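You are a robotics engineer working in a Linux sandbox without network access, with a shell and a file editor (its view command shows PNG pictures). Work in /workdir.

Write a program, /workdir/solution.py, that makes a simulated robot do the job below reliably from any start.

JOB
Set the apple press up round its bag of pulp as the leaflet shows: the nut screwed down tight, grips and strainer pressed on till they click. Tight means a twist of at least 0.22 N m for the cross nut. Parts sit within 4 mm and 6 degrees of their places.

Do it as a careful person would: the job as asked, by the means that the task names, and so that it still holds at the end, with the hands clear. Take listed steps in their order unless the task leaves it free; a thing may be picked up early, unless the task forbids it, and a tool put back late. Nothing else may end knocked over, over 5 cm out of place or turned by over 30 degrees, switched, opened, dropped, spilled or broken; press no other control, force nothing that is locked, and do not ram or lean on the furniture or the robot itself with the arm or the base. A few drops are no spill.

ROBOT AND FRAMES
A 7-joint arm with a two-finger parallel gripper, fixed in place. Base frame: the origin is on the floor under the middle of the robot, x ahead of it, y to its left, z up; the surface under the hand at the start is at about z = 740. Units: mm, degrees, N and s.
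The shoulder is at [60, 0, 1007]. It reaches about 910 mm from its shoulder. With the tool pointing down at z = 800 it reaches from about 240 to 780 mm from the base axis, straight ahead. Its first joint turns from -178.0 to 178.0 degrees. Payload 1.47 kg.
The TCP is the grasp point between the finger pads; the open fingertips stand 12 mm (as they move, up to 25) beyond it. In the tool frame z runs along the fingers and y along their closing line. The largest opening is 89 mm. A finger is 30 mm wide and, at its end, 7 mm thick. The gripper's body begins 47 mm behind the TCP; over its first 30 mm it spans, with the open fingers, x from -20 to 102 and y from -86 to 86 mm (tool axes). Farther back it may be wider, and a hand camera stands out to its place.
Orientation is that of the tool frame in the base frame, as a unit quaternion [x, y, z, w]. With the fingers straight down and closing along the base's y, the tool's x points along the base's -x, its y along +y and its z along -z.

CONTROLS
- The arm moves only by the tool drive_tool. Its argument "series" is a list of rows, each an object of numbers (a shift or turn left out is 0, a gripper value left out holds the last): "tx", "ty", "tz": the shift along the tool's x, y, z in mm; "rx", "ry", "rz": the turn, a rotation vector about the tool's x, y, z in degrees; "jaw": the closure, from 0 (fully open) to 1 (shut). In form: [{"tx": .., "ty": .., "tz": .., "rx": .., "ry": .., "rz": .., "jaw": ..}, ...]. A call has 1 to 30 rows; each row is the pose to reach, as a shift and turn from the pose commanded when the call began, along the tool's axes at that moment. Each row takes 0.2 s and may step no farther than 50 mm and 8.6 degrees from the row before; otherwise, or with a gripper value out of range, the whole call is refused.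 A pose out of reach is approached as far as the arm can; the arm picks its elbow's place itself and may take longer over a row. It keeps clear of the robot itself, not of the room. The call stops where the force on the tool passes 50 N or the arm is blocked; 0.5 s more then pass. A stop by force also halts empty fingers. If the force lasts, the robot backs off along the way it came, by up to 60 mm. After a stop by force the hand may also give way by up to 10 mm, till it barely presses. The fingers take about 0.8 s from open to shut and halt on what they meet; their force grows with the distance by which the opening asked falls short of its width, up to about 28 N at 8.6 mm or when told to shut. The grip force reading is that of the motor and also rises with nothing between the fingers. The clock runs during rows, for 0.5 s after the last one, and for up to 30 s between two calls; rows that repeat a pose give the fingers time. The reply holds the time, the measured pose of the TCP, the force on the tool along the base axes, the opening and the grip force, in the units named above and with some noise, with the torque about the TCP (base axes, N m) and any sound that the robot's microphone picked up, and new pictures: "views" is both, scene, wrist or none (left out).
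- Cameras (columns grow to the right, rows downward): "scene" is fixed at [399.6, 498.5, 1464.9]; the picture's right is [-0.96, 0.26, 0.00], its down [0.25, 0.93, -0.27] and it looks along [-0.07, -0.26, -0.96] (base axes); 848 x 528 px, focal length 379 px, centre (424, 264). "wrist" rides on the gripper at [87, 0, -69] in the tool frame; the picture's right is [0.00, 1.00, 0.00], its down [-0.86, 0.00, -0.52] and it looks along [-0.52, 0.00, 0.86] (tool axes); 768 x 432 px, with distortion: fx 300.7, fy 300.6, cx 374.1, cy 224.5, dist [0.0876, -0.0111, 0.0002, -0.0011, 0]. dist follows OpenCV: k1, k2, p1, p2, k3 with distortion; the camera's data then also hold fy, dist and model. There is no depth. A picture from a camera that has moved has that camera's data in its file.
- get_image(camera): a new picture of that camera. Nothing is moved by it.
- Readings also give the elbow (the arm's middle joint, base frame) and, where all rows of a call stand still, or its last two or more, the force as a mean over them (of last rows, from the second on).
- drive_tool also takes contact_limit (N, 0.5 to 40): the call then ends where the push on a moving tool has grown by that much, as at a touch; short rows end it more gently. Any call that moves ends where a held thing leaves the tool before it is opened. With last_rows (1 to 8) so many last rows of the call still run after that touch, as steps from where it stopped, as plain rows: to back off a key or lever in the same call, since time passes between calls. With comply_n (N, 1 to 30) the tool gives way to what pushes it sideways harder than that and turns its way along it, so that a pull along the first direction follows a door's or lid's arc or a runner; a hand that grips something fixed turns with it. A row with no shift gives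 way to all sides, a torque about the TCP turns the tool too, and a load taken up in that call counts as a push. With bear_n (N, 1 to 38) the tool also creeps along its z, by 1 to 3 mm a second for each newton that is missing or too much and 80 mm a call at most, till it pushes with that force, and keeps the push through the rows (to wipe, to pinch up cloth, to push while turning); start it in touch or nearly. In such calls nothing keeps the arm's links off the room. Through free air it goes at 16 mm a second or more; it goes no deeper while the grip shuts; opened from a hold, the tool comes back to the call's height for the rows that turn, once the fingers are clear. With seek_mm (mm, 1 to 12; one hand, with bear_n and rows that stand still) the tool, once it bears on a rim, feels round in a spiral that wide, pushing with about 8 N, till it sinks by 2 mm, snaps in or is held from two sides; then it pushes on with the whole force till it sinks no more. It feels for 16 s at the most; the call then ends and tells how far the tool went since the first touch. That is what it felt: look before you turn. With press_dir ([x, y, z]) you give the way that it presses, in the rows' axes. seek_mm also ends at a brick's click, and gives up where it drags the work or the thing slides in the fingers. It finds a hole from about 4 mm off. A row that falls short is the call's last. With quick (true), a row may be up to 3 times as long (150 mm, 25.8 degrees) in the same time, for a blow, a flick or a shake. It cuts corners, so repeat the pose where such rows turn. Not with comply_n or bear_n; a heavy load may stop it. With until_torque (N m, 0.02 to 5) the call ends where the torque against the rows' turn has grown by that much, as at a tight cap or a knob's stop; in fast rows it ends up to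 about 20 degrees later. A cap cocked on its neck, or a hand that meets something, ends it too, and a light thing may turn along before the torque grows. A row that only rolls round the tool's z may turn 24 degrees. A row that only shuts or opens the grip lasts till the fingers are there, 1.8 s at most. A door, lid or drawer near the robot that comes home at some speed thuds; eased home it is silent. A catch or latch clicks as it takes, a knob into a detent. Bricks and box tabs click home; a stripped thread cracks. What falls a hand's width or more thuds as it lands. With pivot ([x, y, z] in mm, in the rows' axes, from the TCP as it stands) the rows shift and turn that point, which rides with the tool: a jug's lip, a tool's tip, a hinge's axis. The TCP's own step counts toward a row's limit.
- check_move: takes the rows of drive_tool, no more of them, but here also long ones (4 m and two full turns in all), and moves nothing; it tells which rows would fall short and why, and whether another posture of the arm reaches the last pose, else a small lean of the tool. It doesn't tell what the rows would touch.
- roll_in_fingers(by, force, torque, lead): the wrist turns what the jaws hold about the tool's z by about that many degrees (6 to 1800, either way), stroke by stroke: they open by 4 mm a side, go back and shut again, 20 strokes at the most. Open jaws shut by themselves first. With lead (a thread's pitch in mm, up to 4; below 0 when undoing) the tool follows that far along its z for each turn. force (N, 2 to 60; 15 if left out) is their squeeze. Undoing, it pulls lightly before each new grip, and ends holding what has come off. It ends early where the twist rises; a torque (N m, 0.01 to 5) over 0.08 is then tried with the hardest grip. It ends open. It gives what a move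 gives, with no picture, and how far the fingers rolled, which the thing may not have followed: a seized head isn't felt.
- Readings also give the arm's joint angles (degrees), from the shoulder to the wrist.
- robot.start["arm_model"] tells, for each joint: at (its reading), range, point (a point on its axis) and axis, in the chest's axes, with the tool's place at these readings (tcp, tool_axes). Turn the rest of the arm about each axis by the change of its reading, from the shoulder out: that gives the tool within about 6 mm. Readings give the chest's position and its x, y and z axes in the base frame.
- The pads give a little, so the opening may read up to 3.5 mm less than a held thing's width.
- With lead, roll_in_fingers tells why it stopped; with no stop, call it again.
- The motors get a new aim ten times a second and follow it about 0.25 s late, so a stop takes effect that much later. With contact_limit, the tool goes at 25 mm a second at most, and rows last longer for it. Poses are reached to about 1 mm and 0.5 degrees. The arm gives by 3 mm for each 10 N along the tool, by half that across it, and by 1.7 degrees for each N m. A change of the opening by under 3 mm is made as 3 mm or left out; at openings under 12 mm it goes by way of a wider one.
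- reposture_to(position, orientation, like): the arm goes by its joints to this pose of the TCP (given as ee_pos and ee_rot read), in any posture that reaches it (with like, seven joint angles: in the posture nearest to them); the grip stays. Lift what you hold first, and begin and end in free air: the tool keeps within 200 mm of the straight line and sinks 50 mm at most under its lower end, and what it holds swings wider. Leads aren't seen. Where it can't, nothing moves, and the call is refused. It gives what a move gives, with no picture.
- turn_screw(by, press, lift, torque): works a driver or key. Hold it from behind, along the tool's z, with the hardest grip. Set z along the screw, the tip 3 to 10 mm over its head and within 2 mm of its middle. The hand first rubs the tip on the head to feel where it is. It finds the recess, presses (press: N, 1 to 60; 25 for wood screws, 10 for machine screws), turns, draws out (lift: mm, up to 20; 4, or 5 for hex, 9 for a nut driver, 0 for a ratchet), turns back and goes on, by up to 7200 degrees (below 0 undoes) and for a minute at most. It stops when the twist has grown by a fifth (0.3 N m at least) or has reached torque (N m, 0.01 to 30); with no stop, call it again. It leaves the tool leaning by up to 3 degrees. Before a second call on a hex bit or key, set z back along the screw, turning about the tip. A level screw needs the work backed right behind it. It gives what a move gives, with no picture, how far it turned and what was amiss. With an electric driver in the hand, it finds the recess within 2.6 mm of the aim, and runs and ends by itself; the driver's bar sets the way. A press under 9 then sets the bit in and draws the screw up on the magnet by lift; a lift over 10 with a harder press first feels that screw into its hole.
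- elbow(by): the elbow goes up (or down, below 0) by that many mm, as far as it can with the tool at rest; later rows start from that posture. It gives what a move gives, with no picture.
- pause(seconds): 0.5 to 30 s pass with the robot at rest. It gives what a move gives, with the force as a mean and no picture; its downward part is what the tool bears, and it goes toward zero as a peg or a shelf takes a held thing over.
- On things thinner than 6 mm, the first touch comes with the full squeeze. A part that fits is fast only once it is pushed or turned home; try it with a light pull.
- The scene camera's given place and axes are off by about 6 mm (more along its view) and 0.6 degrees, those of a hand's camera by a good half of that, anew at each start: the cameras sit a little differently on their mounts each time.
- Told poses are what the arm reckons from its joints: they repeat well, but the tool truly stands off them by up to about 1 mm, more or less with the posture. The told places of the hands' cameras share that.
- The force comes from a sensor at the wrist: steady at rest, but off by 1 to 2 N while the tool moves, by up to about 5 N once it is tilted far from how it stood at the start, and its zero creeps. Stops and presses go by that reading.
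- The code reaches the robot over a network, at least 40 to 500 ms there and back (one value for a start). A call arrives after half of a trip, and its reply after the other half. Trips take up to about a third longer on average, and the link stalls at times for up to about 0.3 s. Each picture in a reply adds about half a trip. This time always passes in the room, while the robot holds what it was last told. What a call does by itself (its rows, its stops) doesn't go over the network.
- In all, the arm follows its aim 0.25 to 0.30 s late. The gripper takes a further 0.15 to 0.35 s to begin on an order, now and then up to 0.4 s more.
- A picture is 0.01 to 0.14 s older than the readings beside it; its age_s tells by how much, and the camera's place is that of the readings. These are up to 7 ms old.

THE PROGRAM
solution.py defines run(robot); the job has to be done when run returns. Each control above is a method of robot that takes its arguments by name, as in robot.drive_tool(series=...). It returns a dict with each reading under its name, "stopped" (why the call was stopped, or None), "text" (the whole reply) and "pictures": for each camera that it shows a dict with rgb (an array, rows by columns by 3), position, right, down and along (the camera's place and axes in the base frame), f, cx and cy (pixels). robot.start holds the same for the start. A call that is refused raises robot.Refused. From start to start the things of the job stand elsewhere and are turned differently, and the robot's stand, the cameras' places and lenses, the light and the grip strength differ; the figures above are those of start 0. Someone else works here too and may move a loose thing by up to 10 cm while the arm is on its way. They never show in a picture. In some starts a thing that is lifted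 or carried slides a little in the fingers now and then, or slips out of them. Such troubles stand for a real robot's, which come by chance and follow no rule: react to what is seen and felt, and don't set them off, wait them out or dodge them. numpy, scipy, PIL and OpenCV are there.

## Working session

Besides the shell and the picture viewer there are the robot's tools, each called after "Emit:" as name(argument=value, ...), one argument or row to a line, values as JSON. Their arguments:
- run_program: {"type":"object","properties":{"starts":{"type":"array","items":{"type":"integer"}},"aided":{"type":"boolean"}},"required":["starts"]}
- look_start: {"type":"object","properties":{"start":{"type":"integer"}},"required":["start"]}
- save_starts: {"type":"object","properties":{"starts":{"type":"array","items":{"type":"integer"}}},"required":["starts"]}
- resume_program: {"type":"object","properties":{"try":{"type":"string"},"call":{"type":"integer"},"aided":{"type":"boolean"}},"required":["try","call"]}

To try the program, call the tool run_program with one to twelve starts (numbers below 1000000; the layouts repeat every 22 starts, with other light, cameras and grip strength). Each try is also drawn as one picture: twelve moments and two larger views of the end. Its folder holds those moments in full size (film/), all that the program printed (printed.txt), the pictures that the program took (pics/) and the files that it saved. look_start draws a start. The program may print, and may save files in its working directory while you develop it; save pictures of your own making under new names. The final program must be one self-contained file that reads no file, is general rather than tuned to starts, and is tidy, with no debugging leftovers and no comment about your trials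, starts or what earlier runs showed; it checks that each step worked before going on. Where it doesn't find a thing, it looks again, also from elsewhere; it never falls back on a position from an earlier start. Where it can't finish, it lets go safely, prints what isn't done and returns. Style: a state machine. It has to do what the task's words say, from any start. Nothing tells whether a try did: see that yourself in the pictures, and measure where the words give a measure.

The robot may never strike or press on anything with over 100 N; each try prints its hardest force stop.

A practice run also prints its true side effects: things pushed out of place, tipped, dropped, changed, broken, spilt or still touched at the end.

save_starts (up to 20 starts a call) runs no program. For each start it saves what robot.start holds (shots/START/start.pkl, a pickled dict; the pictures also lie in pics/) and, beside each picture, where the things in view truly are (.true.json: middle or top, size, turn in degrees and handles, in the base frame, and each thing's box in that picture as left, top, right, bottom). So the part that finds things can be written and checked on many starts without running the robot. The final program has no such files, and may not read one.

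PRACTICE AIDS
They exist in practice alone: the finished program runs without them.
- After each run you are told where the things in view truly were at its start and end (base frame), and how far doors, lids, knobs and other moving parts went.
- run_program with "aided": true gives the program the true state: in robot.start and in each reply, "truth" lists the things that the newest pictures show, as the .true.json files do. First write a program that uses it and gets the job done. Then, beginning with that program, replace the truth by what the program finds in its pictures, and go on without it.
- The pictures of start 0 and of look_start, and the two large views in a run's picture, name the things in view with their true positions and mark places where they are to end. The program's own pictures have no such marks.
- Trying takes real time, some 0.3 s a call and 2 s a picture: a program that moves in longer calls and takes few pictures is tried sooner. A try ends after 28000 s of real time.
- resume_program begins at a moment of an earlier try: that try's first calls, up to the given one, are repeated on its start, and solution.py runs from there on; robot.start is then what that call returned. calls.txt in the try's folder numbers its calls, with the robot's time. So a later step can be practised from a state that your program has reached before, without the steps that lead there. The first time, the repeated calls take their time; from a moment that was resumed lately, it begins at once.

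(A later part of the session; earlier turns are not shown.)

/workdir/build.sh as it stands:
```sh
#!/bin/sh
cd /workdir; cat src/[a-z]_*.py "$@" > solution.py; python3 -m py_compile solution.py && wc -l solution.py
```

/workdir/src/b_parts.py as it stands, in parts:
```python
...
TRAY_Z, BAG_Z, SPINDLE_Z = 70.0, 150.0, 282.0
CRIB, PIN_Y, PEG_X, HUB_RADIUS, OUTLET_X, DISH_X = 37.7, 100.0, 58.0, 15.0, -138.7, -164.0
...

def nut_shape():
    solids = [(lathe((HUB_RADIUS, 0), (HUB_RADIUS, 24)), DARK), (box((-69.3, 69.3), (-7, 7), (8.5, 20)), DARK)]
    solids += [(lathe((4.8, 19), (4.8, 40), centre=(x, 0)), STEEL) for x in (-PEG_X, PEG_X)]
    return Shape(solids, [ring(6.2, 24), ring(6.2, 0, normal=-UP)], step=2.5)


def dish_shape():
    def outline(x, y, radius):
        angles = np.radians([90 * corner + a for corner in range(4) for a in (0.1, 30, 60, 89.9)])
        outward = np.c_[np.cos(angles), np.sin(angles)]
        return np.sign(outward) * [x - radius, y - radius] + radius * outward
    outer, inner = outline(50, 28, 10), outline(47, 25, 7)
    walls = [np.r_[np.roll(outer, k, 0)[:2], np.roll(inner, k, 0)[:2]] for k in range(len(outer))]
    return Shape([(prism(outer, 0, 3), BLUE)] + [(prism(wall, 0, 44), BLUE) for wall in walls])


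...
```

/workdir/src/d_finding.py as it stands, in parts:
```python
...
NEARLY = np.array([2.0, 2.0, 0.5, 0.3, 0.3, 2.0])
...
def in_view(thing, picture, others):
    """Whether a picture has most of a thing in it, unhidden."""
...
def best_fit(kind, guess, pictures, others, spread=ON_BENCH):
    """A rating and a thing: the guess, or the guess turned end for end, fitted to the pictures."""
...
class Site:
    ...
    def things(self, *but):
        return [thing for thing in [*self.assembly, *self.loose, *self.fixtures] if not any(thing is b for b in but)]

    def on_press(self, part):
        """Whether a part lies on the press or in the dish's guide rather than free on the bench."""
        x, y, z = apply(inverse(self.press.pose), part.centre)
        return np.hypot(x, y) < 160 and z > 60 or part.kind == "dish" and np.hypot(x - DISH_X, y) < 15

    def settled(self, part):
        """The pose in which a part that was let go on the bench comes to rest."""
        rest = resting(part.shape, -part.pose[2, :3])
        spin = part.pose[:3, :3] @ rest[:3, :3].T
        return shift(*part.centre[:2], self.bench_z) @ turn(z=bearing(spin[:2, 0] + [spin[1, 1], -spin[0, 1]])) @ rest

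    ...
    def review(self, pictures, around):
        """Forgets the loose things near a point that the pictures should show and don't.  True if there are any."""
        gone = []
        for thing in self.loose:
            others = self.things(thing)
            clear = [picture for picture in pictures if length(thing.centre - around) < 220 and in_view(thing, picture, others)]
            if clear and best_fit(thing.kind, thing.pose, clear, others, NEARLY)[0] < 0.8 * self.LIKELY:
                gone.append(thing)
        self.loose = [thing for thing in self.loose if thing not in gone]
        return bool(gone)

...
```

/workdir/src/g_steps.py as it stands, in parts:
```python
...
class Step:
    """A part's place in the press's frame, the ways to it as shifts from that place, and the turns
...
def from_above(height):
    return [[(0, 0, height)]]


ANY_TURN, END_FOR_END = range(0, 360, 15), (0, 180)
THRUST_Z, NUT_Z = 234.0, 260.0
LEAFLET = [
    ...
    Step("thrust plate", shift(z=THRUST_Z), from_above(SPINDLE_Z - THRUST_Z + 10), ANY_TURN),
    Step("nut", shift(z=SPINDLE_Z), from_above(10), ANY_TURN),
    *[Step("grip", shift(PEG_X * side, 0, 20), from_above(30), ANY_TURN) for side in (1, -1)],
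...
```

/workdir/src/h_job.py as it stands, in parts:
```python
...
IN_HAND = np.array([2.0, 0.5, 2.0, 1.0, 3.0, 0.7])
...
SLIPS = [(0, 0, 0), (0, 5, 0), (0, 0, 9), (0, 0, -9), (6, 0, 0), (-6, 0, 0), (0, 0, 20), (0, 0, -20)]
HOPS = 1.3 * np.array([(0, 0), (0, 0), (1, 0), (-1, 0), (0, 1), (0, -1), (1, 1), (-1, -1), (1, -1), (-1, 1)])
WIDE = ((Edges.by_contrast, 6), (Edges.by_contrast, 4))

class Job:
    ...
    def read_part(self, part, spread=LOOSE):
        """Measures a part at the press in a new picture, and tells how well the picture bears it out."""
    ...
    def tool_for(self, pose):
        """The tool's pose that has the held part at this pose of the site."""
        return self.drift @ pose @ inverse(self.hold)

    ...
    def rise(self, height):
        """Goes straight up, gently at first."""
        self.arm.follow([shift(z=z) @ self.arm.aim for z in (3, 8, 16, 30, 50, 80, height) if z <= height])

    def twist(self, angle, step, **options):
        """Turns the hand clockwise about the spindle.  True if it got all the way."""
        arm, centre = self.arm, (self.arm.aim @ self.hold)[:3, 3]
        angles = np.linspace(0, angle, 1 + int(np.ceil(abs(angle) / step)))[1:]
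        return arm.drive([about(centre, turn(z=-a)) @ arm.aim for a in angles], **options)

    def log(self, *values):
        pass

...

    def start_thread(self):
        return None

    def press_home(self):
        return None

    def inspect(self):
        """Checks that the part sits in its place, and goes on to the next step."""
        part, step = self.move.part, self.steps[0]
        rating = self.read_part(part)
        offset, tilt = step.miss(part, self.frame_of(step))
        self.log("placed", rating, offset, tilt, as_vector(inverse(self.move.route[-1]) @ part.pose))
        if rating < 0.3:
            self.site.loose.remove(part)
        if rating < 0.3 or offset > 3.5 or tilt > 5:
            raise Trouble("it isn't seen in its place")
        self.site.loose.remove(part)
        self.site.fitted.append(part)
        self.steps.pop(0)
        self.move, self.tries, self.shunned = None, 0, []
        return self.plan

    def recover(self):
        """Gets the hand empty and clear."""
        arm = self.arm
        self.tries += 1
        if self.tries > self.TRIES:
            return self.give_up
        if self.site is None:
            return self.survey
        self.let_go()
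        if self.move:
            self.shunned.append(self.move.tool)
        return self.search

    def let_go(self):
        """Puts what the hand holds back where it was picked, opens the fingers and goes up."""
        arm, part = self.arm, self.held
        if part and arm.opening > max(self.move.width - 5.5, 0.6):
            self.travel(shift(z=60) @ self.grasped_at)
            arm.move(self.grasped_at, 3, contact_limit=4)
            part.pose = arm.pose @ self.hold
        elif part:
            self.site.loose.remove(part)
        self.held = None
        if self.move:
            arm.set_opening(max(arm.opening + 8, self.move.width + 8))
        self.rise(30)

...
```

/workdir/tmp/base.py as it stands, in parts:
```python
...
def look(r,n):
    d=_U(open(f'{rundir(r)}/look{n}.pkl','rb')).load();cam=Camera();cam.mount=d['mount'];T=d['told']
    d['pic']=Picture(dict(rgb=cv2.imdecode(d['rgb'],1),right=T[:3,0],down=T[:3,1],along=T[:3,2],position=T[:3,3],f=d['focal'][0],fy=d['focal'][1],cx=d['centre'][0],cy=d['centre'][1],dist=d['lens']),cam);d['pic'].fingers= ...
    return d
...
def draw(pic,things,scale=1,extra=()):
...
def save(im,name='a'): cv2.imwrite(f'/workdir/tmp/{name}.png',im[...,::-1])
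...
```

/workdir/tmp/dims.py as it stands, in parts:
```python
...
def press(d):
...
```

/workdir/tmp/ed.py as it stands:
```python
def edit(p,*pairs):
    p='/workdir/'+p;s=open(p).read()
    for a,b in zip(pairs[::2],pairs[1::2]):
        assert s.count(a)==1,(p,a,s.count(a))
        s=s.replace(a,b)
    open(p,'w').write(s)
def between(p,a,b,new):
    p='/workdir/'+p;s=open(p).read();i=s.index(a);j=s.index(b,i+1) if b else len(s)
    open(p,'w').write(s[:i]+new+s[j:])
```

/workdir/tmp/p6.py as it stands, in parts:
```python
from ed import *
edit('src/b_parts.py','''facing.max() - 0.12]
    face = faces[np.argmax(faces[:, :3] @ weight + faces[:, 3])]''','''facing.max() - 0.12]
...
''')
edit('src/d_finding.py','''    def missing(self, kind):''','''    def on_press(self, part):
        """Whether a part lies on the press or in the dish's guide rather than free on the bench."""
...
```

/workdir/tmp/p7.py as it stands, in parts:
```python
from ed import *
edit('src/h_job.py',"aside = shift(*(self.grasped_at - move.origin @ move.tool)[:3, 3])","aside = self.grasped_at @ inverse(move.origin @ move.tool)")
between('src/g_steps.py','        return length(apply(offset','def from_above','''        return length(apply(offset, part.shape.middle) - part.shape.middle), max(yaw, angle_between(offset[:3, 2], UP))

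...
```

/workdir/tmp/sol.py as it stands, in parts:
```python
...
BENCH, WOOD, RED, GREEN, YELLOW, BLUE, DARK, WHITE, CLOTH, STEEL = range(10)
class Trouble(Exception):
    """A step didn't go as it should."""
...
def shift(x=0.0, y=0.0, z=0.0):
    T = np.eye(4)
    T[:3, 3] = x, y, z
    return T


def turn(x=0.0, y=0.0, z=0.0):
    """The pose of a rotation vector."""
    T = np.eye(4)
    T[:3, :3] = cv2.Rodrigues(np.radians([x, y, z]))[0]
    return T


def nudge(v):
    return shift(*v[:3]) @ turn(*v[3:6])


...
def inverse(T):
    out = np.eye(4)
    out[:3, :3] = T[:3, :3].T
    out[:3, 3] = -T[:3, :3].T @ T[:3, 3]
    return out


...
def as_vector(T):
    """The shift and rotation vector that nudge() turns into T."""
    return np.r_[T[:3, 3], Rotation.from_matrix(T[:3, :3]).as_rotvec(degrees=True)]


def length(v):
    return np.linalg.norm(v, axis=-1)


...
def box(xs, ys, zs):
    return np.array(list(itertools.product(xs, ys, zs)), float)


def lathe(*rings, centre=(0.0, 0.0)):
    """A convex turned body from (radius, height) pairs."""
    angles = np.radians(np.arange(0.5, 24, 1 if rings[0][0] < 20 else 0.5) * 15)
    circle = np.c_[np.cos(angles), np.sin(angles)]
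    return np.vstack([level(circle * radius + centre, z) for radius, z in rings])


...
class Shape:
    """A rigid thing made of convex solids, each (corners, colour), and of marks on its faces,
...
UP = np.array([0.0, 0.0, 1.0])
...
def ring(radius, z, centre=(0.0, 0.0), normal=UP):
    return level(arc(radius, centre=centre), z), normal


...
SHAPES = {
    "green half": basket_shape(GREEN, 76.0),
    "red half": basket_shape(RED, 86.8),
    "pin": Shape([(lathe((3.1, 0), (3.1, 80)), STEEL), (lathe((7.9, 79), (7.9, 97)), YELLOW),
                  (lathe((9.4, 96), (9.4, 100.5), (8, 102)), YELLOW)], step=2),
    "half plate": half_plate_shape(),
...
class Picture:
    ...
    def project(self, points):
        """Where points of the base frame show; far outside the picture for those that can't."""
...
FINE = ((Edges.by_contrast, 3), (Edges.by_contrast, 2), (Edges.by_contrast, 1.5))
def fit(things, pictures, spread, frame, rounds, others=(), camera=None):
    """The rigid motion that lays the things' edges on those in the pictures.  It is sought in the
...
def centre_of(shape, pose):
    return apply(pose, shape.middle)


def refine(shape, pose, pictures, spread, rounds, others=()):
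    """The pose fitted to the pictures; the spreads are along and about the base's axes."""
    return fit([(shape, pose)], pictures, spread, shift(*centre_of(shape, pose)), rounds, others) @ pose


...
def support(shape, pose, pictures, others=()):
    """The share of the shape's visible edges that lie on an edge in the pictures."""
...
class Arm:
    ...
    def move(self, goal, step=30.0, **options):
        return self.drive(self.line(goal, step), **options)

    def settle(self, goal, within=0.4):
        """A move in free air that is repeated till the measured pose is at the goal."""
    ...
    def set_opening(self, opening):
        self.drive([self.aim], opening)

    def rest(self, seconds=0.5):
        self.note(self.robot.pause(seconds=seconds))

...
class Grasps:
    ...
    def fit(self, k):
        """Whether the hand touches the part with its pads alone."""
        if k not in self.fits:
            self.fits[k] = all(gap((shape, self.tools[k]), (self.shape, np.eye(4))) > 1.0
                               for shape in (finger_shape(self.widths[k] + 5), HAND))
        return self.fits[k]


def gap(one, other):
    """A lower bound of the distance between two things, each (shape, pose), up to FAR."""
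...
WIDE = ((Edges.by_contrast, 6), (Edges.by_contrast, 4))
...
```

View /workdir/tmp/a.png

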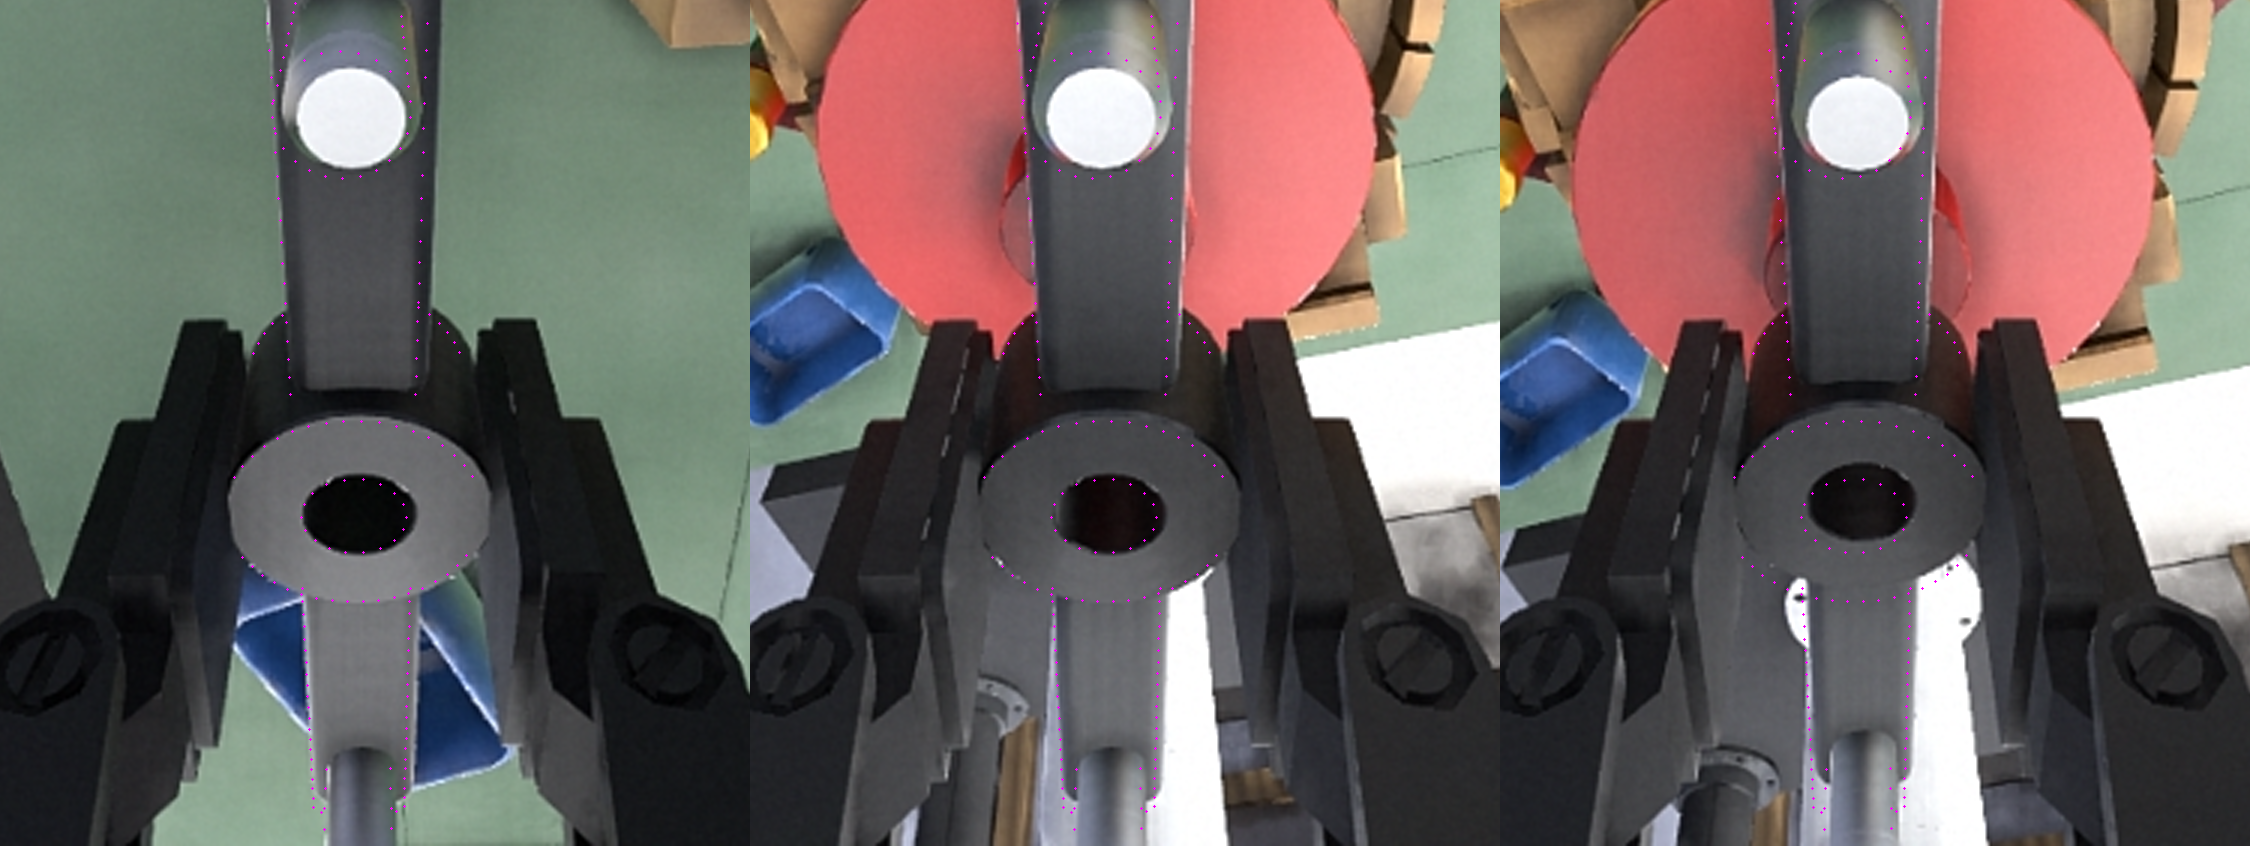

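```bash
cd /workdir/tmp; cat > v.py <<'E'
from base import *
ims=[]
for r,n in (('012_start4',347),('012_start4',374),('011_start4',352),('011_start4',356),('012_start4',366),('012_start4',362)):
    d=look(r,n);p=d['pic']
    nut=[t for t in d['site'].loose if t.kind=='nut'][0]
    c=p.project(nut.centre) if r[2]=='2' else np.array([430,300. if n==352 else 280]);c=np.clip(c,[130,100],[768-130,432-100]).astype(int)
    ims.append(cv2.resize(p.rgb[c[1]-100:c[1]+100,c[0]-130:c[0]+130].astype(np.uint8),None,fx=2.6,fy=2.6,interpolation=cv2.INTER_CUBIC))
save(np.vstack([np.hstack(ims[:3]),np.hstack(ims[3:])]))
E
python3 v.py; head -c 2500 dims.py
```

```text
import sys,pickle,glob,os
exec(open('/workdir/src/a_geometry.py').read()+open('/workdir/src/c_pictures.py').read())
CAM=Camera(); CAM.mount=nudge([1.61,2.02,1.1,0.47,0.08,0.63])
P={os.path.basename(f)[:-4]:pickle.load(open(f,'rb')) for f in glob.glob('/workdir/runs/006_start4/*.pkl')+glob.glob('/workdir/runs/005_start4/press*.pkl')}
def mk(p):
    T=np.eye(4);T[:3,:3]=p['R'];T[:3,3]=p['tcp'];return Picture(p,CAM,T)
P={k:mk(p) for k,p in P.items()}
FING=Shape([(box((-18,18),(s*43,s*62),(-60,15)),0) for s in(1,-1)]+[(box((-22,22),(s*43,s*90),(-80,-25)),0) for s in(1,-1)],step=100)
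UP=np.array([0,0,1.])
def ring(r,z,c=(0,0),a=0,b=360): return (level(arc(r,a,b,c),z),UP)
def block(d):
    S=[(box((-60,60),(-11,11),(d['nb'],24-d['nt'])),0),(box((-d['m'],d['m']),(-11,11),(0,24)),0)]
    for s in(1,-1): S.append((np.r_[box((s*d['e'],s*60),(-11,11),(2,22)),box((s*d['e2'],s*60),(-11,11),(0,24))],0))
    return Shape(S)
def half(d):
    a=np.degrees(np.arccos(d['x0']/d['R']));b=np.degrees(np.arcsin(d['nw']/d['R']));S=[];bx=(d['b']-11,d['b']+11)
    for s in(1,-1):
        S.append((prism(np.r_[arc(d['R'],s*b,s*a),[[d['x0'],s*d['nw0']]]],0,d['t']),0))
        S.append((np.r_[box(bx,(s*49.5,s*d['L']),(d['t'],34)),box(bx,(s*51,s*d['L']),(d['t'],36))],0))
    S+=[(box((d['n0'],d['n1']),(-9,9),(0,d['t'])),0),(box(bx,(-d['L'],d['L']),(d['t'],d['nz'])),0),(box(bx,(-d['m'],d['m']),(d['t'],36)),0)]
    return Shape(S)
def basket(d):
    S=[(sector(d['ri'],d['ro'],k*d['p']-d['h'],k*d['p']+d['h'],0,105),0) for k in range(-5,6)]
    S.append((box((d['rib'],80),(-d['rw'],d['rw']),(0,105)),0));M=[]
    for z in (('z0','z1'),('z2','z3')):
        S+=[(sector(84,86,a,a+17.6,d[z[0]],d[z[1]]),1) for a in np.arange(10)*17.6-88]
    for s in(1,-1):
        S.append((prism(np.r_[arc(8,centre=(0,s*100))],d['l0'],d['l1']),1)); S.append((prism(np.array([[4,s*85],[22,s*83],[6.5,s*104.5],[4,s*100]]),d['l0'],d['l1']),1))
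    return Shape(S,M,4)
def press(d):
    S=[(lathe((d['R'],d['z0']),(d['R'],d['zf'])),0),(lathe((d['rs'],880),(d['rs'],d['zs'])),0),(lathe((d['rb'],800),(d['rb'],d['zb'])),0)]
    S+=[(sector(d['Ri'],d['R'],a,a+334/20,d['z0'],d['z1']),0) for a in np.arange(20)*334/20-167]
    S+=[(box((d['sx'],-110),(-d['sw'],d['sw']),(d['z0'],d['zf'])),0),(box((d['sx'],d['sx']+3),(-d['sw'],d['sw']),(d['z0'],d['z1'])),0)]
    M=[ring(d['hr'],d['zf'],(d['hx'],0))]
    for s in(1,-1):
        S.append((box((d['sx'],-112),(s*d['sw']-s*3,s*d['sw']),(d['z0'],d['z1'])),0))
        S.append((lathe((
```

View /workdir/tmp/a.png

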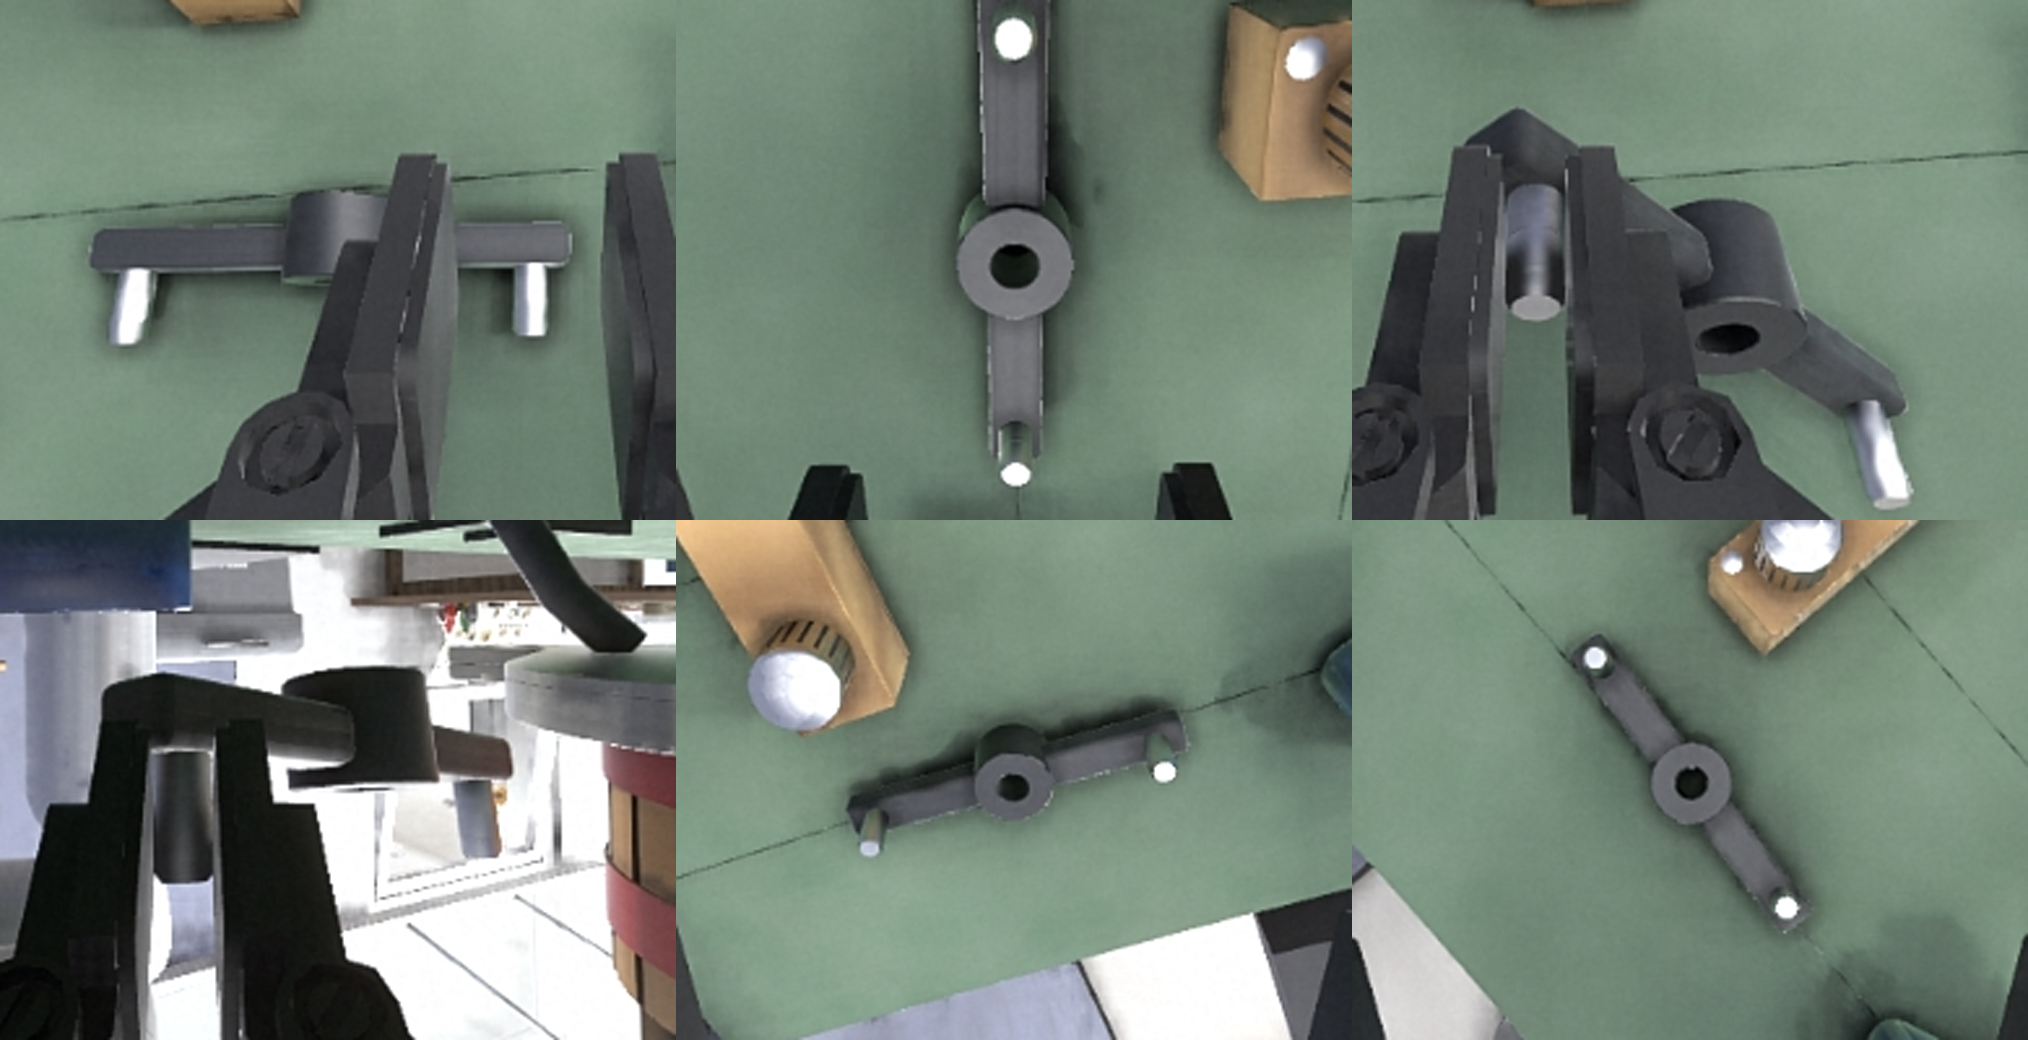

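```bash
cd /workdir/tmp; cat > nd.py <<'E'
from base import *
def mk(d):
    w,z0,z1,c,L=d['w'],d['z0'],d['z1'],d['c'],d['L']
    bar=np.r_[box((-L,L),(-w,w),(z0+c,z1-c)),box((-L,L),(-w+c,w-c),(z0,z1))]
    S=[(lathe((15,0),(15,d['h'])),DARK),(bar,DARK)]+[(lathe((d['r'],z1-1),(d['r'],d['t']-d['tz']),(d['rt'],d['t']),centre=(x,0)),STEEL) for x in(-d['px'],d['px'])]
    return Shape(S,[ring(d['b'],d['h']),ring(d['b'],0,normal=-UP)],step=2)
d=dict(w=7.,z0=7.,z1=19.,c=1.2,L=68.,h=24.,r=5.,t=40.,tz=2.,rt=4.,px=58.,b=6.3)
groups=[]
r='012_start4'
def nut(x): return [t for t in x['site'].loose if t.kind=='nut'][0]
B=np.array([3,3,.3,.1,.1,2]);
x=[look(r,n) for n in(358,362,366,370,374)];groups.append([[k['pic'] for k in x],nut(x[-1]).pose,B])
x=look(r,347);groups.append([[x['pic']],nut(x).pose,np.array([3,3,.3,2,2,2])])
for n in(380,384):
    x=look(r,n);groups.append([[x['pic']],x['tool']@inverse(x['move'].tool),np.array([.7,.7,.4,.4,.4,.4])])
def score(S,refit):
    tot=[]
    for g in groups:
        if refit: g[1]=refine(S,g[1],g[0],g[2],WIDE[1:]+FINE)
        tot.append(support(S,g[1],g[0]))
    return np.array(tot)
print(score(SHAPES['nut'],1));W=np.array([3,1,1,1])
for it in range(6):
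    print(score(mk(d),1),{k:round(v,2) for k,v in d.items()})
    for k in d:
        st=(0.6,0.6,0.3,0.3,0.15,0.15)[it]*(0.5 if k in('w','r','rt','b','c') else 1)
        c=[(score(mk({**d,k:d[k]+e}),0)@W,e) for e in(-2*st,-st,0,st,2*st) if d[k]+e>0.2 and not(k=='rt' and d[k]+e>d['r']-.2)];d[k]+=max(c)[1]
S=mk(d);print(score(S,1),d)
ims=[]
for g,i in((0,-1),(1,0),(2,0),(0,2)):
    p=groups[g][0][i];c=np.clip(p.project(centre_of(S,groups[g][1])),[110,130],[768-110,432-130]).astype(int)*3
    ims.append(draw(p,[(S,groups[g][1])],3)[c[1]-390:c[1]+390,c[0]-(150 if g%2==0 and i<2 else 330):c[0]+(150 if g%2==0 and i<2 else 330)])
save(np.hstack(ims))
E
OMP_NUM_THREADS=1 python3 nd.py
```

```text
[0.68 0.76 0.5  0.47]
[0.72 0.64 0.54 0.42] {'w': 7.0, 'z0': 7.0, 'z1': 19.0, 'c': 1.2, 'L': 68.0, 'h': 24.0, 'r': 5.0, 't': 40.0, 'tz': 2.0, 'rt': 4.0, 'px': 58.0, 'b': 6.3}
[0.73 0.74 0.7  0.73] {'w': 7.6, 'z0': 7.6, 'z1': 19.0, 'c': 1.5, 'L': 68.6, 'h': 24.0, 'r': 5.0, 't': 39.4, 'tz': 1.4, 'rt': 3.4, 'px': 58.0, 'b': 6.6}
[0.73 0.75 0.69 0.74] {'w': 7.6, 'z0': 7.6, 'z1': 19.0, 'c': 1.5, 'L': 68.6, 'h': 24.0, 'r': 5.0, 't': 39.4, 'tz': 1.4, 'rt': 3.4, 'px': 58.0, 'b': 6.6}
[0.74 0.76 0.71 0.73] {'w': 7.6, 'z0': 7.6, 'z1': 19.0, 'c': 1.5, 'L': 68.6, 'h': 24.0, 'r': 4.85, 't': 39.4, 'tz': 1.4, 'rt': 3.1, 'px': 58.0, 'b': 6.6}
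[0.74 0.77 0.71 0.74] {'w': 7.6, 'z0': 7.9, 'z1': 19.0, 'c': 1.35, 'L': 68.6, 'h': 24.0, 'r': 4.85, 't': 39.4, 'tz': 1.4, 'rt': 3.1, 'px': 58.0, 'b': 6.6}
[0.74 0.77 0.71 0.74] {'w': 7.6, 'z0': 8.05, 'z1': 19.15, 'c': 1.35, 'L': 68.6, 'h': 24.0, 'r': 4.85, 't': 39.25, 'tz': 1.4, 'rt': 3.02, 'px': 58.0, 'b': 6.6}
[0.73 0.78 0.72 0.75] {'w': 7.6, 'z0': 8.2, 'z1': 19.15, 'c': 1.35, 'L': 68.6, 'h': 24.0, 'r': 4.85, 't': 39.4, 'tz': 1.4, 'rt': 3.175, 'px': 57.85, 'b': 6.6}
```

View /workdir/tmp/a.png

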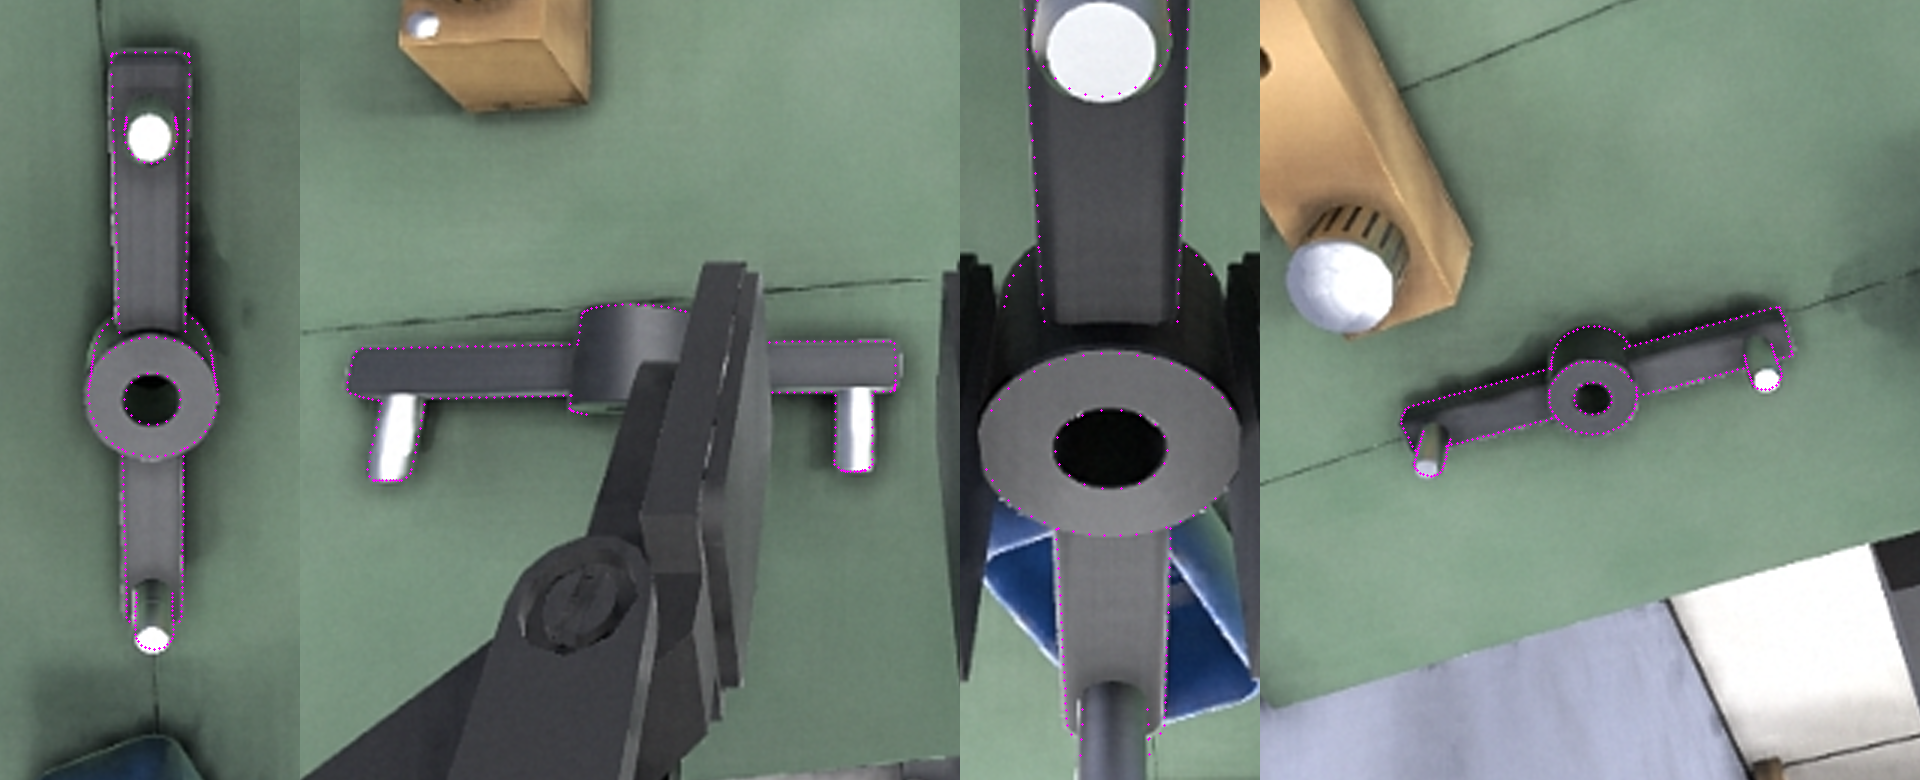

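```bash
cd /workdir/tmp; cat > p8.py <<'E'
from ed import *
between('src/b_parts.py','def nut_shape():','def dish_shape','''def nut_shape():
    bar = np.r_[box((-68.6, 68.6), (-7.6, 7.6), (9.5, 17.8)), box((-68.6, 68.6), (-6.2, 6.2), (8.1, 19.2))]
    solids, marks = [(lathe((HUB_RADIUS, 0), (HUB_RADIUS, 24)), DARK), (bar, DARK)], [ring(6.6, 24), ring(6.6, 0, normal=-UP)]
    for centre in ((-PEG_X, 0), (PEG_X, 0)):
        solids.append((lathe((4.9, 18), (4.9, 37.8), (3.7, 39.8), centre=centre), STEEL))
        marks.append(ring(3.7, 39.9, centre))
    return Shape(solids, marks, step=2)


''')
edit('src/g_steps.py','THRUST_Z, NUT_Z = 234.0, 260.0','THRUST_Z, NUT_Z, THREAD_Z = 234.0, 260.0, 270.5','Step("nut", shift(z=SPINDLE_Z), from_above(10), ANY_TURN)','Step("nut", shift(z=THREAD_Z), from_above(SPINDLE_Z - THREAD_Z + 10), ANY_TURN, 3.5)')
edit('src/h_job.py','''            part.pose = arm.pose @ self.hold
        elif''','''            part.pose = arm.pose @ self.hold
            part.pose = self.site.settled(part)
        elif''')
edit('src/d_finding.py','''        """The pose in which a part that was let go on the bench comes to rest."""
''','''        """The pose in which a part that was let go over the bench comes to rest; its own if it is on something else."""
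        if self.on_press(part) or any(thing.kind == "rack" and gap(part, thing) < 1 for thing in self.loose):
            return part.pose
''')
between('src/h_job.py','    def start_thread(self):','    def press_home','''    def start_thread(self):
        """Turns the nut back on the spindle as far as the wrist goes, and then onto the thread."""
        arm = self.arm
        self.twist(-WRIST_END - arm.joints[6], 8)
        self.strokes = 0
        self.stroke(2 * WRIST_END)
        return self.screw

    def stroke(self, angle):
        arm = self.arm
        near = (inverse(self.drift @ self.site.press.pose) @ arm.pose @ self.hold)[2, 3] < NUT_Z + 3.5
        for a in [20] * int(angle // 20) if near else [angle]:
            self.twist(a, 4 if near else 8, bear_n=3, until_torque=0.3)
            arm.aim = arm.pose
            self.log('stroke', 'z', (inverse(self.drift @ self.site.press.pose) @ arm.pose @ self.hold)[2, 3], 'j7', arm.joints[6], 'F', arm.force, 'T', arm.torque, arm.opening, arm.stopped)
            if arm.stopped or arm.torque[2] > 0.4:
                self.tight = True
                break

    def screw(self):
        arm, nut = self.arm, self.move.part
        nut.pose, self.held = inverse(self.drift) @ arm.pose @ self.hold, None
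        arm.set_opening(46)
        self.rise(30)
        if getattr(self, 'tight', 0):
            self.steps[0].place = shift(z=NUT_Z)
            return self.inspect
        self.twist(-180, 8)
        before = nut.pose
        rating = self.read_part(nut, ON_SPINDLE)
        self.log('nut', rating, as_vector(inverse(before) @ nut.pose), (inverse(self.site.press.pose) @ nut.pose)[:3, 3])
        nut.pose = nut.pose @ turn(z=180)
        self.hold = inverse(self.move.tool)
        grasp = self.tool_for(nut.pose)
        arm.settle(shift(z=26) @ grasp)
        if not arm.move(grasp, 5, contact_limit=5):
            raise Trouble("the fingers met something on the way down")
        arm.set_opening(0)
        self.stroke(180)
        self.strokes += 1
        return self.screw if self.strokes < 16 else None

''')
edit('src/h_job.py','WIDE = (','ON_SPINDLE = np.array([0.7, 0.7, 1.0, 0.5, 0.5, 5.0])\nWRIST_END = 160.0\nWIDE = (')
E
python3 p8.py; cat > t2.py <<'E'
from base import *
S=SHAPES['nut'];r='012_start4'
for n in(380,384,387,393,442,446,452):
    x=look(r,n);T=x['tool']@inverse(x['move'].tool);pads=x['tool']@shift(z=16.5);out=[]
    for a,b,c in SLIPS:
        g=pads@nudge([a,0,b,0,c,0])@inverse(pads)@T
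        P=fit([(S,g)],[x['pic']],IN_HAND,pads,WIDE+FINE)@g;out.append((support(S,P,[x['pic']]),as_vector(inverse(pads)@P@inverse(T)@pads)))
    print(n,round(out[0][0],2),out[0][1],'best',*max(out,key=lambda o:o[0]))
x=look(r,358);site=x['site']
for t in site.loose:
    o=site.things(t);print(t.kind,length(t.centre-x['move'].part.centre).round(),in_view(t,x['pic'],o),best_fit(t.kind,t.pose,[x['pic']],o,NEARLY)[0])
E
python3 t2.py
```

```text
380 0.74 [ 0.82  0.8  -0.72  0.14  0.77 -0.15] best 0.7435236936759244 [ 0.82  0.8  -0.72  0.14  0.77 -0.15]
384 0.75 [ 0.26  0.58 -0.19  0.11  0.38  0.04] best 0.7533241551727502 [ 0.26  0.58 -0.19  0.11  0.38  0.04]
387 0.73 [ 0.44  0.58 -0.33  0.18  0.52  0.03] best 0.7260528526308909 [ 0.44  0.58 -0.33  0.18  0.52  0.03]
393 0.74 [ 0.37  0.62 -0.28  0.13  0.53 -0.  ] best 0.7389283240974659 [ 0.37  0.62 -0.28  0.13  0.53 -0.  ]
442 0.75 [-1.26  0.55  3.7   1.04  1.07  0.03] best 0.7525095722479646 [-1.26  0.55  3.7   1.04  1.07  0.03]
446 0.72 [-0.88  0.61  2.96  0.96  1.1   0.02] best 0.7209455040200314 [-0.88  0.61  2.96  0.96  1.1   0.02]
452 0.7 [-0.23  0.63  2.32  0.87  1.5   0.02] best 0.7013856171697362 [-0.23  0.63  2.32  0.87  1.5   0.02]
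rack 142.0 True 0.3296310270370666
dish 179.0 True 0.45380993267176384
nut 0.0 True 0.6850727046083555
strainer 95.0 True 0.7014809278059635
grip 800.0 False 0.0
grip 862.0 False 0.0
```

```bash
cd /workdir/tmp; python3 - <<'E'
from ed import *
edit('src/d_finding.py',"if clear and best_fit(thing.kind, thing.pose, clear, others, NEARLY)[0] < 0.8 * self.LIKELY:","if clear and best_fit(thing.kind, thing.pose, clear, others, NEARLY)[0] < 0.6 * self.LIKELY:")
E
cd ..; cat > dev/x.py <<'E'

RESUME=('/workdir/runs/011_start4/st342.pkl','plan')
E
./build.sh dev/dbg.py dev/x.py
```

```text
1811 solution.py
```

Emit:
resume_program(
  try="011_start4",
  call=342,
)

```text
start 4: the program crashed; ended at 1123 s after 180 calls; force stops 0; side effects: none; picture: runs/013_start4/film.png
truly, at the start (base frame, mm): half plate middle [440.0, -324.0, 758.0], turned -90.0 degrees; half plate middle [566.0, -327.0, 758.0], turned -86.0 degrees; press block middle [269.0, -90.0, 752.0], turned -98.0 degrees; press block middle [286.0, -270.0, 752.0], turned -36.0 degrees; press block middle [308.0, -360.0, 752.0], turned 2.0 degrees; press block middle [279.0, -408.0, 752.0], turned -4.0 degrees; press block middle [364.0, -482.0, 752.0], turned 33.0 degrees; press block middle [324.0, -611.0, 752.0], turned -68.0 degrees; thrust plate middle [509.0, -507.0, 753.0], turned -91.0 degrees; blue juice dish middle [304.0, 116.0, 762.0], turned 22.0 degrees; green basket half middle [662.0, 141.0, 792.0], turned -161.0 degrees; red basket half middle [435.0, 141.0, 792.0], turned 88.0 degrees; basket pin middle [449.0, 333.0, 795.0], turned -90.0 degrees; basket pin middle [504.0, 333.0, 795.0], turned -90.0 degrees; cross nut middle [280.0, 297.0, 755.0], turned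 -94.0 degrees; outlet strainer middle [395.0, 333.0, 791.0], turned -90.0 degrees
truly, at the end (base frame, mm): half plate middle [522.0, -102.0, 908.0], turned -90.0 degrees; half plate middle [447.0, -102.0, 908.0], turned 90.0 degrees; press block middle [486.0, -63.0, 962.0], turned 0.0 degrees; press block middle [485.0, -139.0, 962.0], turned 0.0 degrees; press block middle [447.0, -102.0, 946.0], turned -90.0 degrees; press block middle [523.0, -102.0, 946.0], turned -90.0 degrees; press block middle [485.0, -140.0, 930.0], turned 180.0 degrees; press block middle [485.0, -64.0, 930.0], turned 0.0 degrees; thrust plate middle [484.0, -101.0, 987.0], turned -52.0 degrees; blue juice dish middle [304.0, 116.0, 762.0], turned 22.0 degrees; green basket half middle [523.0, -102.0, 862.0], turned -90.0 degrees; red basket half middle [447.0, -102.0, 862.0], turned 90.0 degrees; basket pin middle [485.0, -200.0, 868.0], turned 136.0 degrees; cross nut middle [485.0, -102.0, 1020.0], turned 152.0 degrees; outlet strainer middle [395.0, 333.0, 791.0], turned -90.0 degrees; yellow grip middle [599.0, -518.0, 752.0], turned -57.0 degrees
nut: it isn't seen in its place
Traceback (most recent call last):
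  File "solution.py", line 1807, in run
    job.run()
    ~~~~~~~^^
  File "solution.py", line 1346, in run
    state = state()
  File "solution.py", line 1785, in g
    try: return f(self)
                ~^^^^^^
  File "solution.py", line 1713, in search
    pictures = self.sweep(15 * (self.tries % 3) * (-1) ** self.tries)
  File "solution.py", line 1374, in sweep
    scene = Picture(self.robot.start["pictures"]["scene"], Camera())
                    ~~~~~~~~~~~~~~~~~~~~~~~~~~~~^^^^^^^^^
KeyError: 'scene'
```

```bash
cd /workdir; grep -v 'look ' runs/013_start4/log.txt | cut -c1-220 | sed -n '10,$p'
```

```text
plan #353 t733 w24
   plan nut fit it 0.99 [313.0 294.4 759.9] [-0.0 0.0 4.0] [-0.00 -1.00]
approach #353 t733 w24
   seen 0.67 [-0.66 -0.30 0.11]
grasp #357 t741 w31
   grasp 30.40 30.00 [-0.48 -0.01 -0.01 -0.02 -0.22 -0.22] [-0.30 -1.00 -0.40]
lift #361 t750 w38
   lifted 30.40 [0.3 0.1 -2.6] [-0.01 0.05 0.01]
   hold 0.56 1 [0.2 0.5 -0.2 0.1 1.2 0.1]
carry #363 t752 w42
line_up #366 t760 w51
   hold 0.75 1 [1.4 -0.1 -0.7 0.1 -0.3 0.0]
   press [0.1 2.0 -0.8 -0.0 0.1 -0.1]
lower #370 t765 w59
   lowered 0 8.31 True [0.3 -1.6 -2.7] [0.68 -0.89]
   hold 0.74 1 [0.37 0.03 -0.01 -0.02 0.40 -0.01]
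   press [0.4 2.1 -0.9 -0.0 0.1 -0.1]
   lowered 1 9.19 True [0.3 -0.8 -2.5] [0.3 -1.1]
   lowered 2 10.99 True [0.1 -1.4 -2.2] [-0.47 0.32]
   lowered 3 11.40 True [1.5 -1.6 -2.0] [0.53 0.22]
   lowered 4 11.79 True [0.6 -3.1 -1.6] [0.03 -0.58]
   lowered 5 5.60 True [4.0 -2.4 -4.4] [0.53 -0.28]
   lowered 6 10.29 True [0.8 -3.2 -2.1] [-0.8 -1.8]
   lowered 7 12.80 True [-0.4 0.1 -2.1] [0.6 3.3]
   lowered 8 1.49 True [0.5 -0.8 -2.5] [-0.7 -1.1]
start_thread #394 t805 w110
      STOP drive_tool: stopped in row 11: the held thing left the tool; the commanded pose is now the measured one
      drive_tool.out of reach, approached as far as the arm can: row 9 (row 9: joint 7 at its end (1 is at the shoulder); short by 0.0 mm and 4.0 degrees)
   stroke z 272.12 j7 176.50 F [-6.7 -0.4 -0.3] T [0.02 0.03 0.00] 31.60 None
screw #397 t818 w128
   press [0.50 0.69 -0.71 -0.08 -0.00 -0.00]
   nut 0.11 [-0.10 -0.04 -0.17 0.00 -0.04 0.10] [-0.3 -0.6 271.9]
   stroke z 270.54 j7 176.50 F [3.7 -3.4 2.3] T [-0.12 -0.07 0.00] 31.60 None
screw #407 t843 w153
   press [0.85 0.41 -0.33 -0.21 0.13 0.30]
   nut 0.20 [-0.54 0.80 -0.46 0.02 -0.04 0.45] [0.2 -3.5 270.1]
   stroke z 268.77 j7 176.50 F [-8.5 10.4 3.9] T [0.33 0.13 0.03] 31.60 None
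screw #417 t868 w176
   press [0.56 0.75 -0.66 -0.11 0.03 -0.01]
   nut 0.12 [-0.4 -0.5 -0.4 -0.1 0.0 -1.1] [-0.5 0.5 268.3]
      drive_tool.out of reach, approached as far as the arm can: row 23 (row 23: joint 7 at its end (1 is at the shoulder); short by 0.0 mm and 1.0 degrees)
   stroke z 267.69 j7 176.60 F [6.3 -5.6 5.0] T [-0.04 -0.20 0.03] 32.00 None
screw #427 t893 w196
   press [0.50 0.51 -0.64 -0.21 0.03 0.07]
   nut 0.19 [-0.18 0.30 0.32 0.05 -0.05 -0.46] [0.5 -3.4 268.0]
      drive_tool.out of reach, approached as far as the arm can: row 23 (row 23: joint 7 at its end (1 is at the shoulder); short by 0.0 mm and 1.0 degrees)
   stroke z 267.59 j7 176.60 F [-2.2 6.6 4.1] T [0.18 -0.01 0.02] 32.00 None
screw #437 t917 w217
   press [0.64 0.82 -0.52 -0.10 0.10 0.12]
   nut 0.20 [-1.0 0.2 -1.0 0.0 -0.2 -0.7] [-0.1 -1.1 266.5]
      drive_tool.out of reach, approached as far as the arm can: row 23 (row 23: joint 7 at its end (1 is at the shoulder); short by 0.0 mm and 1.0 degrees)
   stroke z 265.48 j7 176.60 F [4.8 -5.6 5.1] T [-0.04 -0.21 -0.02] 32.00 None
screw #447 t942 w242
   press [0.60 0.70 -0.51 -0.21 0.13 0.21]
   nut 0.17 [-0.12 0.27 0.54 0.03 -0.21 -0.33] [0.3 -2.8 266.0]
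      drive_tool.out of reach, approached as far as the arm can: row 23 (row 23: joint 7 at its end (1 is at the shoulder); short by 0.0 mm and 0.0 degrees)
   stroke z 265.69 j7 176.60 F [-1.5 4.2 2.6] T [0.13 -0.09 0.02] 32.00 None
screw #456 t966 w266
   press [0.76 0.81 -0.47 -0.08 0.04 0.11]
   nut 0.24 [-0.09 0.13 -0.00 -0.00 0.02 -0.29] [-0.3 -1.3 265.7]
      drive_tool.out of reach, approached as far as the arm can: row 23 (row 23: joint 7 at its end (1 is at the shoulder); short by 0.0 mm and 1.0 degrees)
   stroke z 265.46 j7 176.70 F [1.9 -3.6 2.6] T [-0.02 -0.05 -0.04] 32.00 None
screw #466 t991 w291
   press [0.66 0.77 -0.60 -0.20 0.13 0.29]
   nut 0.14 [0.07 0.20 -0.04 0.01 -0.06 0.40] [-0.1 -1.7 265.4]
   stroke z 264.90 j7 176.10 F [-1.5 -3.1 2.7] T [0.03 -0.12 0.04] 32.00 None
screw #475 t1014 w316
   press [0.27 0.80 -0.91 -0.07 0.07 -0.00]
   nut 0.31 [-0.09 0.36 0.00 -0.07 0.09 -0.26] [-0.1 -2.2 264.9]
   stroke z 264.70 j7 176.60 F [2.6 1.7 1.1] T [0.25 -0.27 0.05] 32.00 None
screw #485 t1039 w341
   press [0.67 0.79 -0.50 -0.25 0.14 0.27]
   nut 0.13 [-0.09 0.14 0.12 0.03 -0.21 0.27] [-0.1 -1.3 264.8]
   stroke z 264.18 j7 176.10 F [-1.8 -2.1 4.5] T [-0.03 0.06 0.02] 32.00 None
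screw #495 t1064 w368
   press [0.55 0.67 -0.85 -0.10 0.04 0.02]
   nut 0.27 [-0.27 0.25 -0.07 0.09 0.06 0.11] [0.1 -2.7 264.1]
      STOP drive_tool: stopped in row 16: the torque grew by the amount asked; the commanded pose is now the measured one
   stroke z 263.83 j7 116.30 F [0.80 -0.50 0.80] T [0.11 -0.05 -0.19] 32.00 stopped in row 16: the torque grew by the amount asked; the commanded pose is now the measured one
screw #505 t1088 w394
inspect #507 t1092 w398
   press [0.69 -0.03 -0.42 -0.13 0.02 0.15]
   placed 0.22 3.55 2.21 [-1.1 -1.9 -8.2 3.3 0.3 -171.3]
   TROUBLE it isn't seen in its place
recover #508 t1092 w400
search #510 t1097 w403
```

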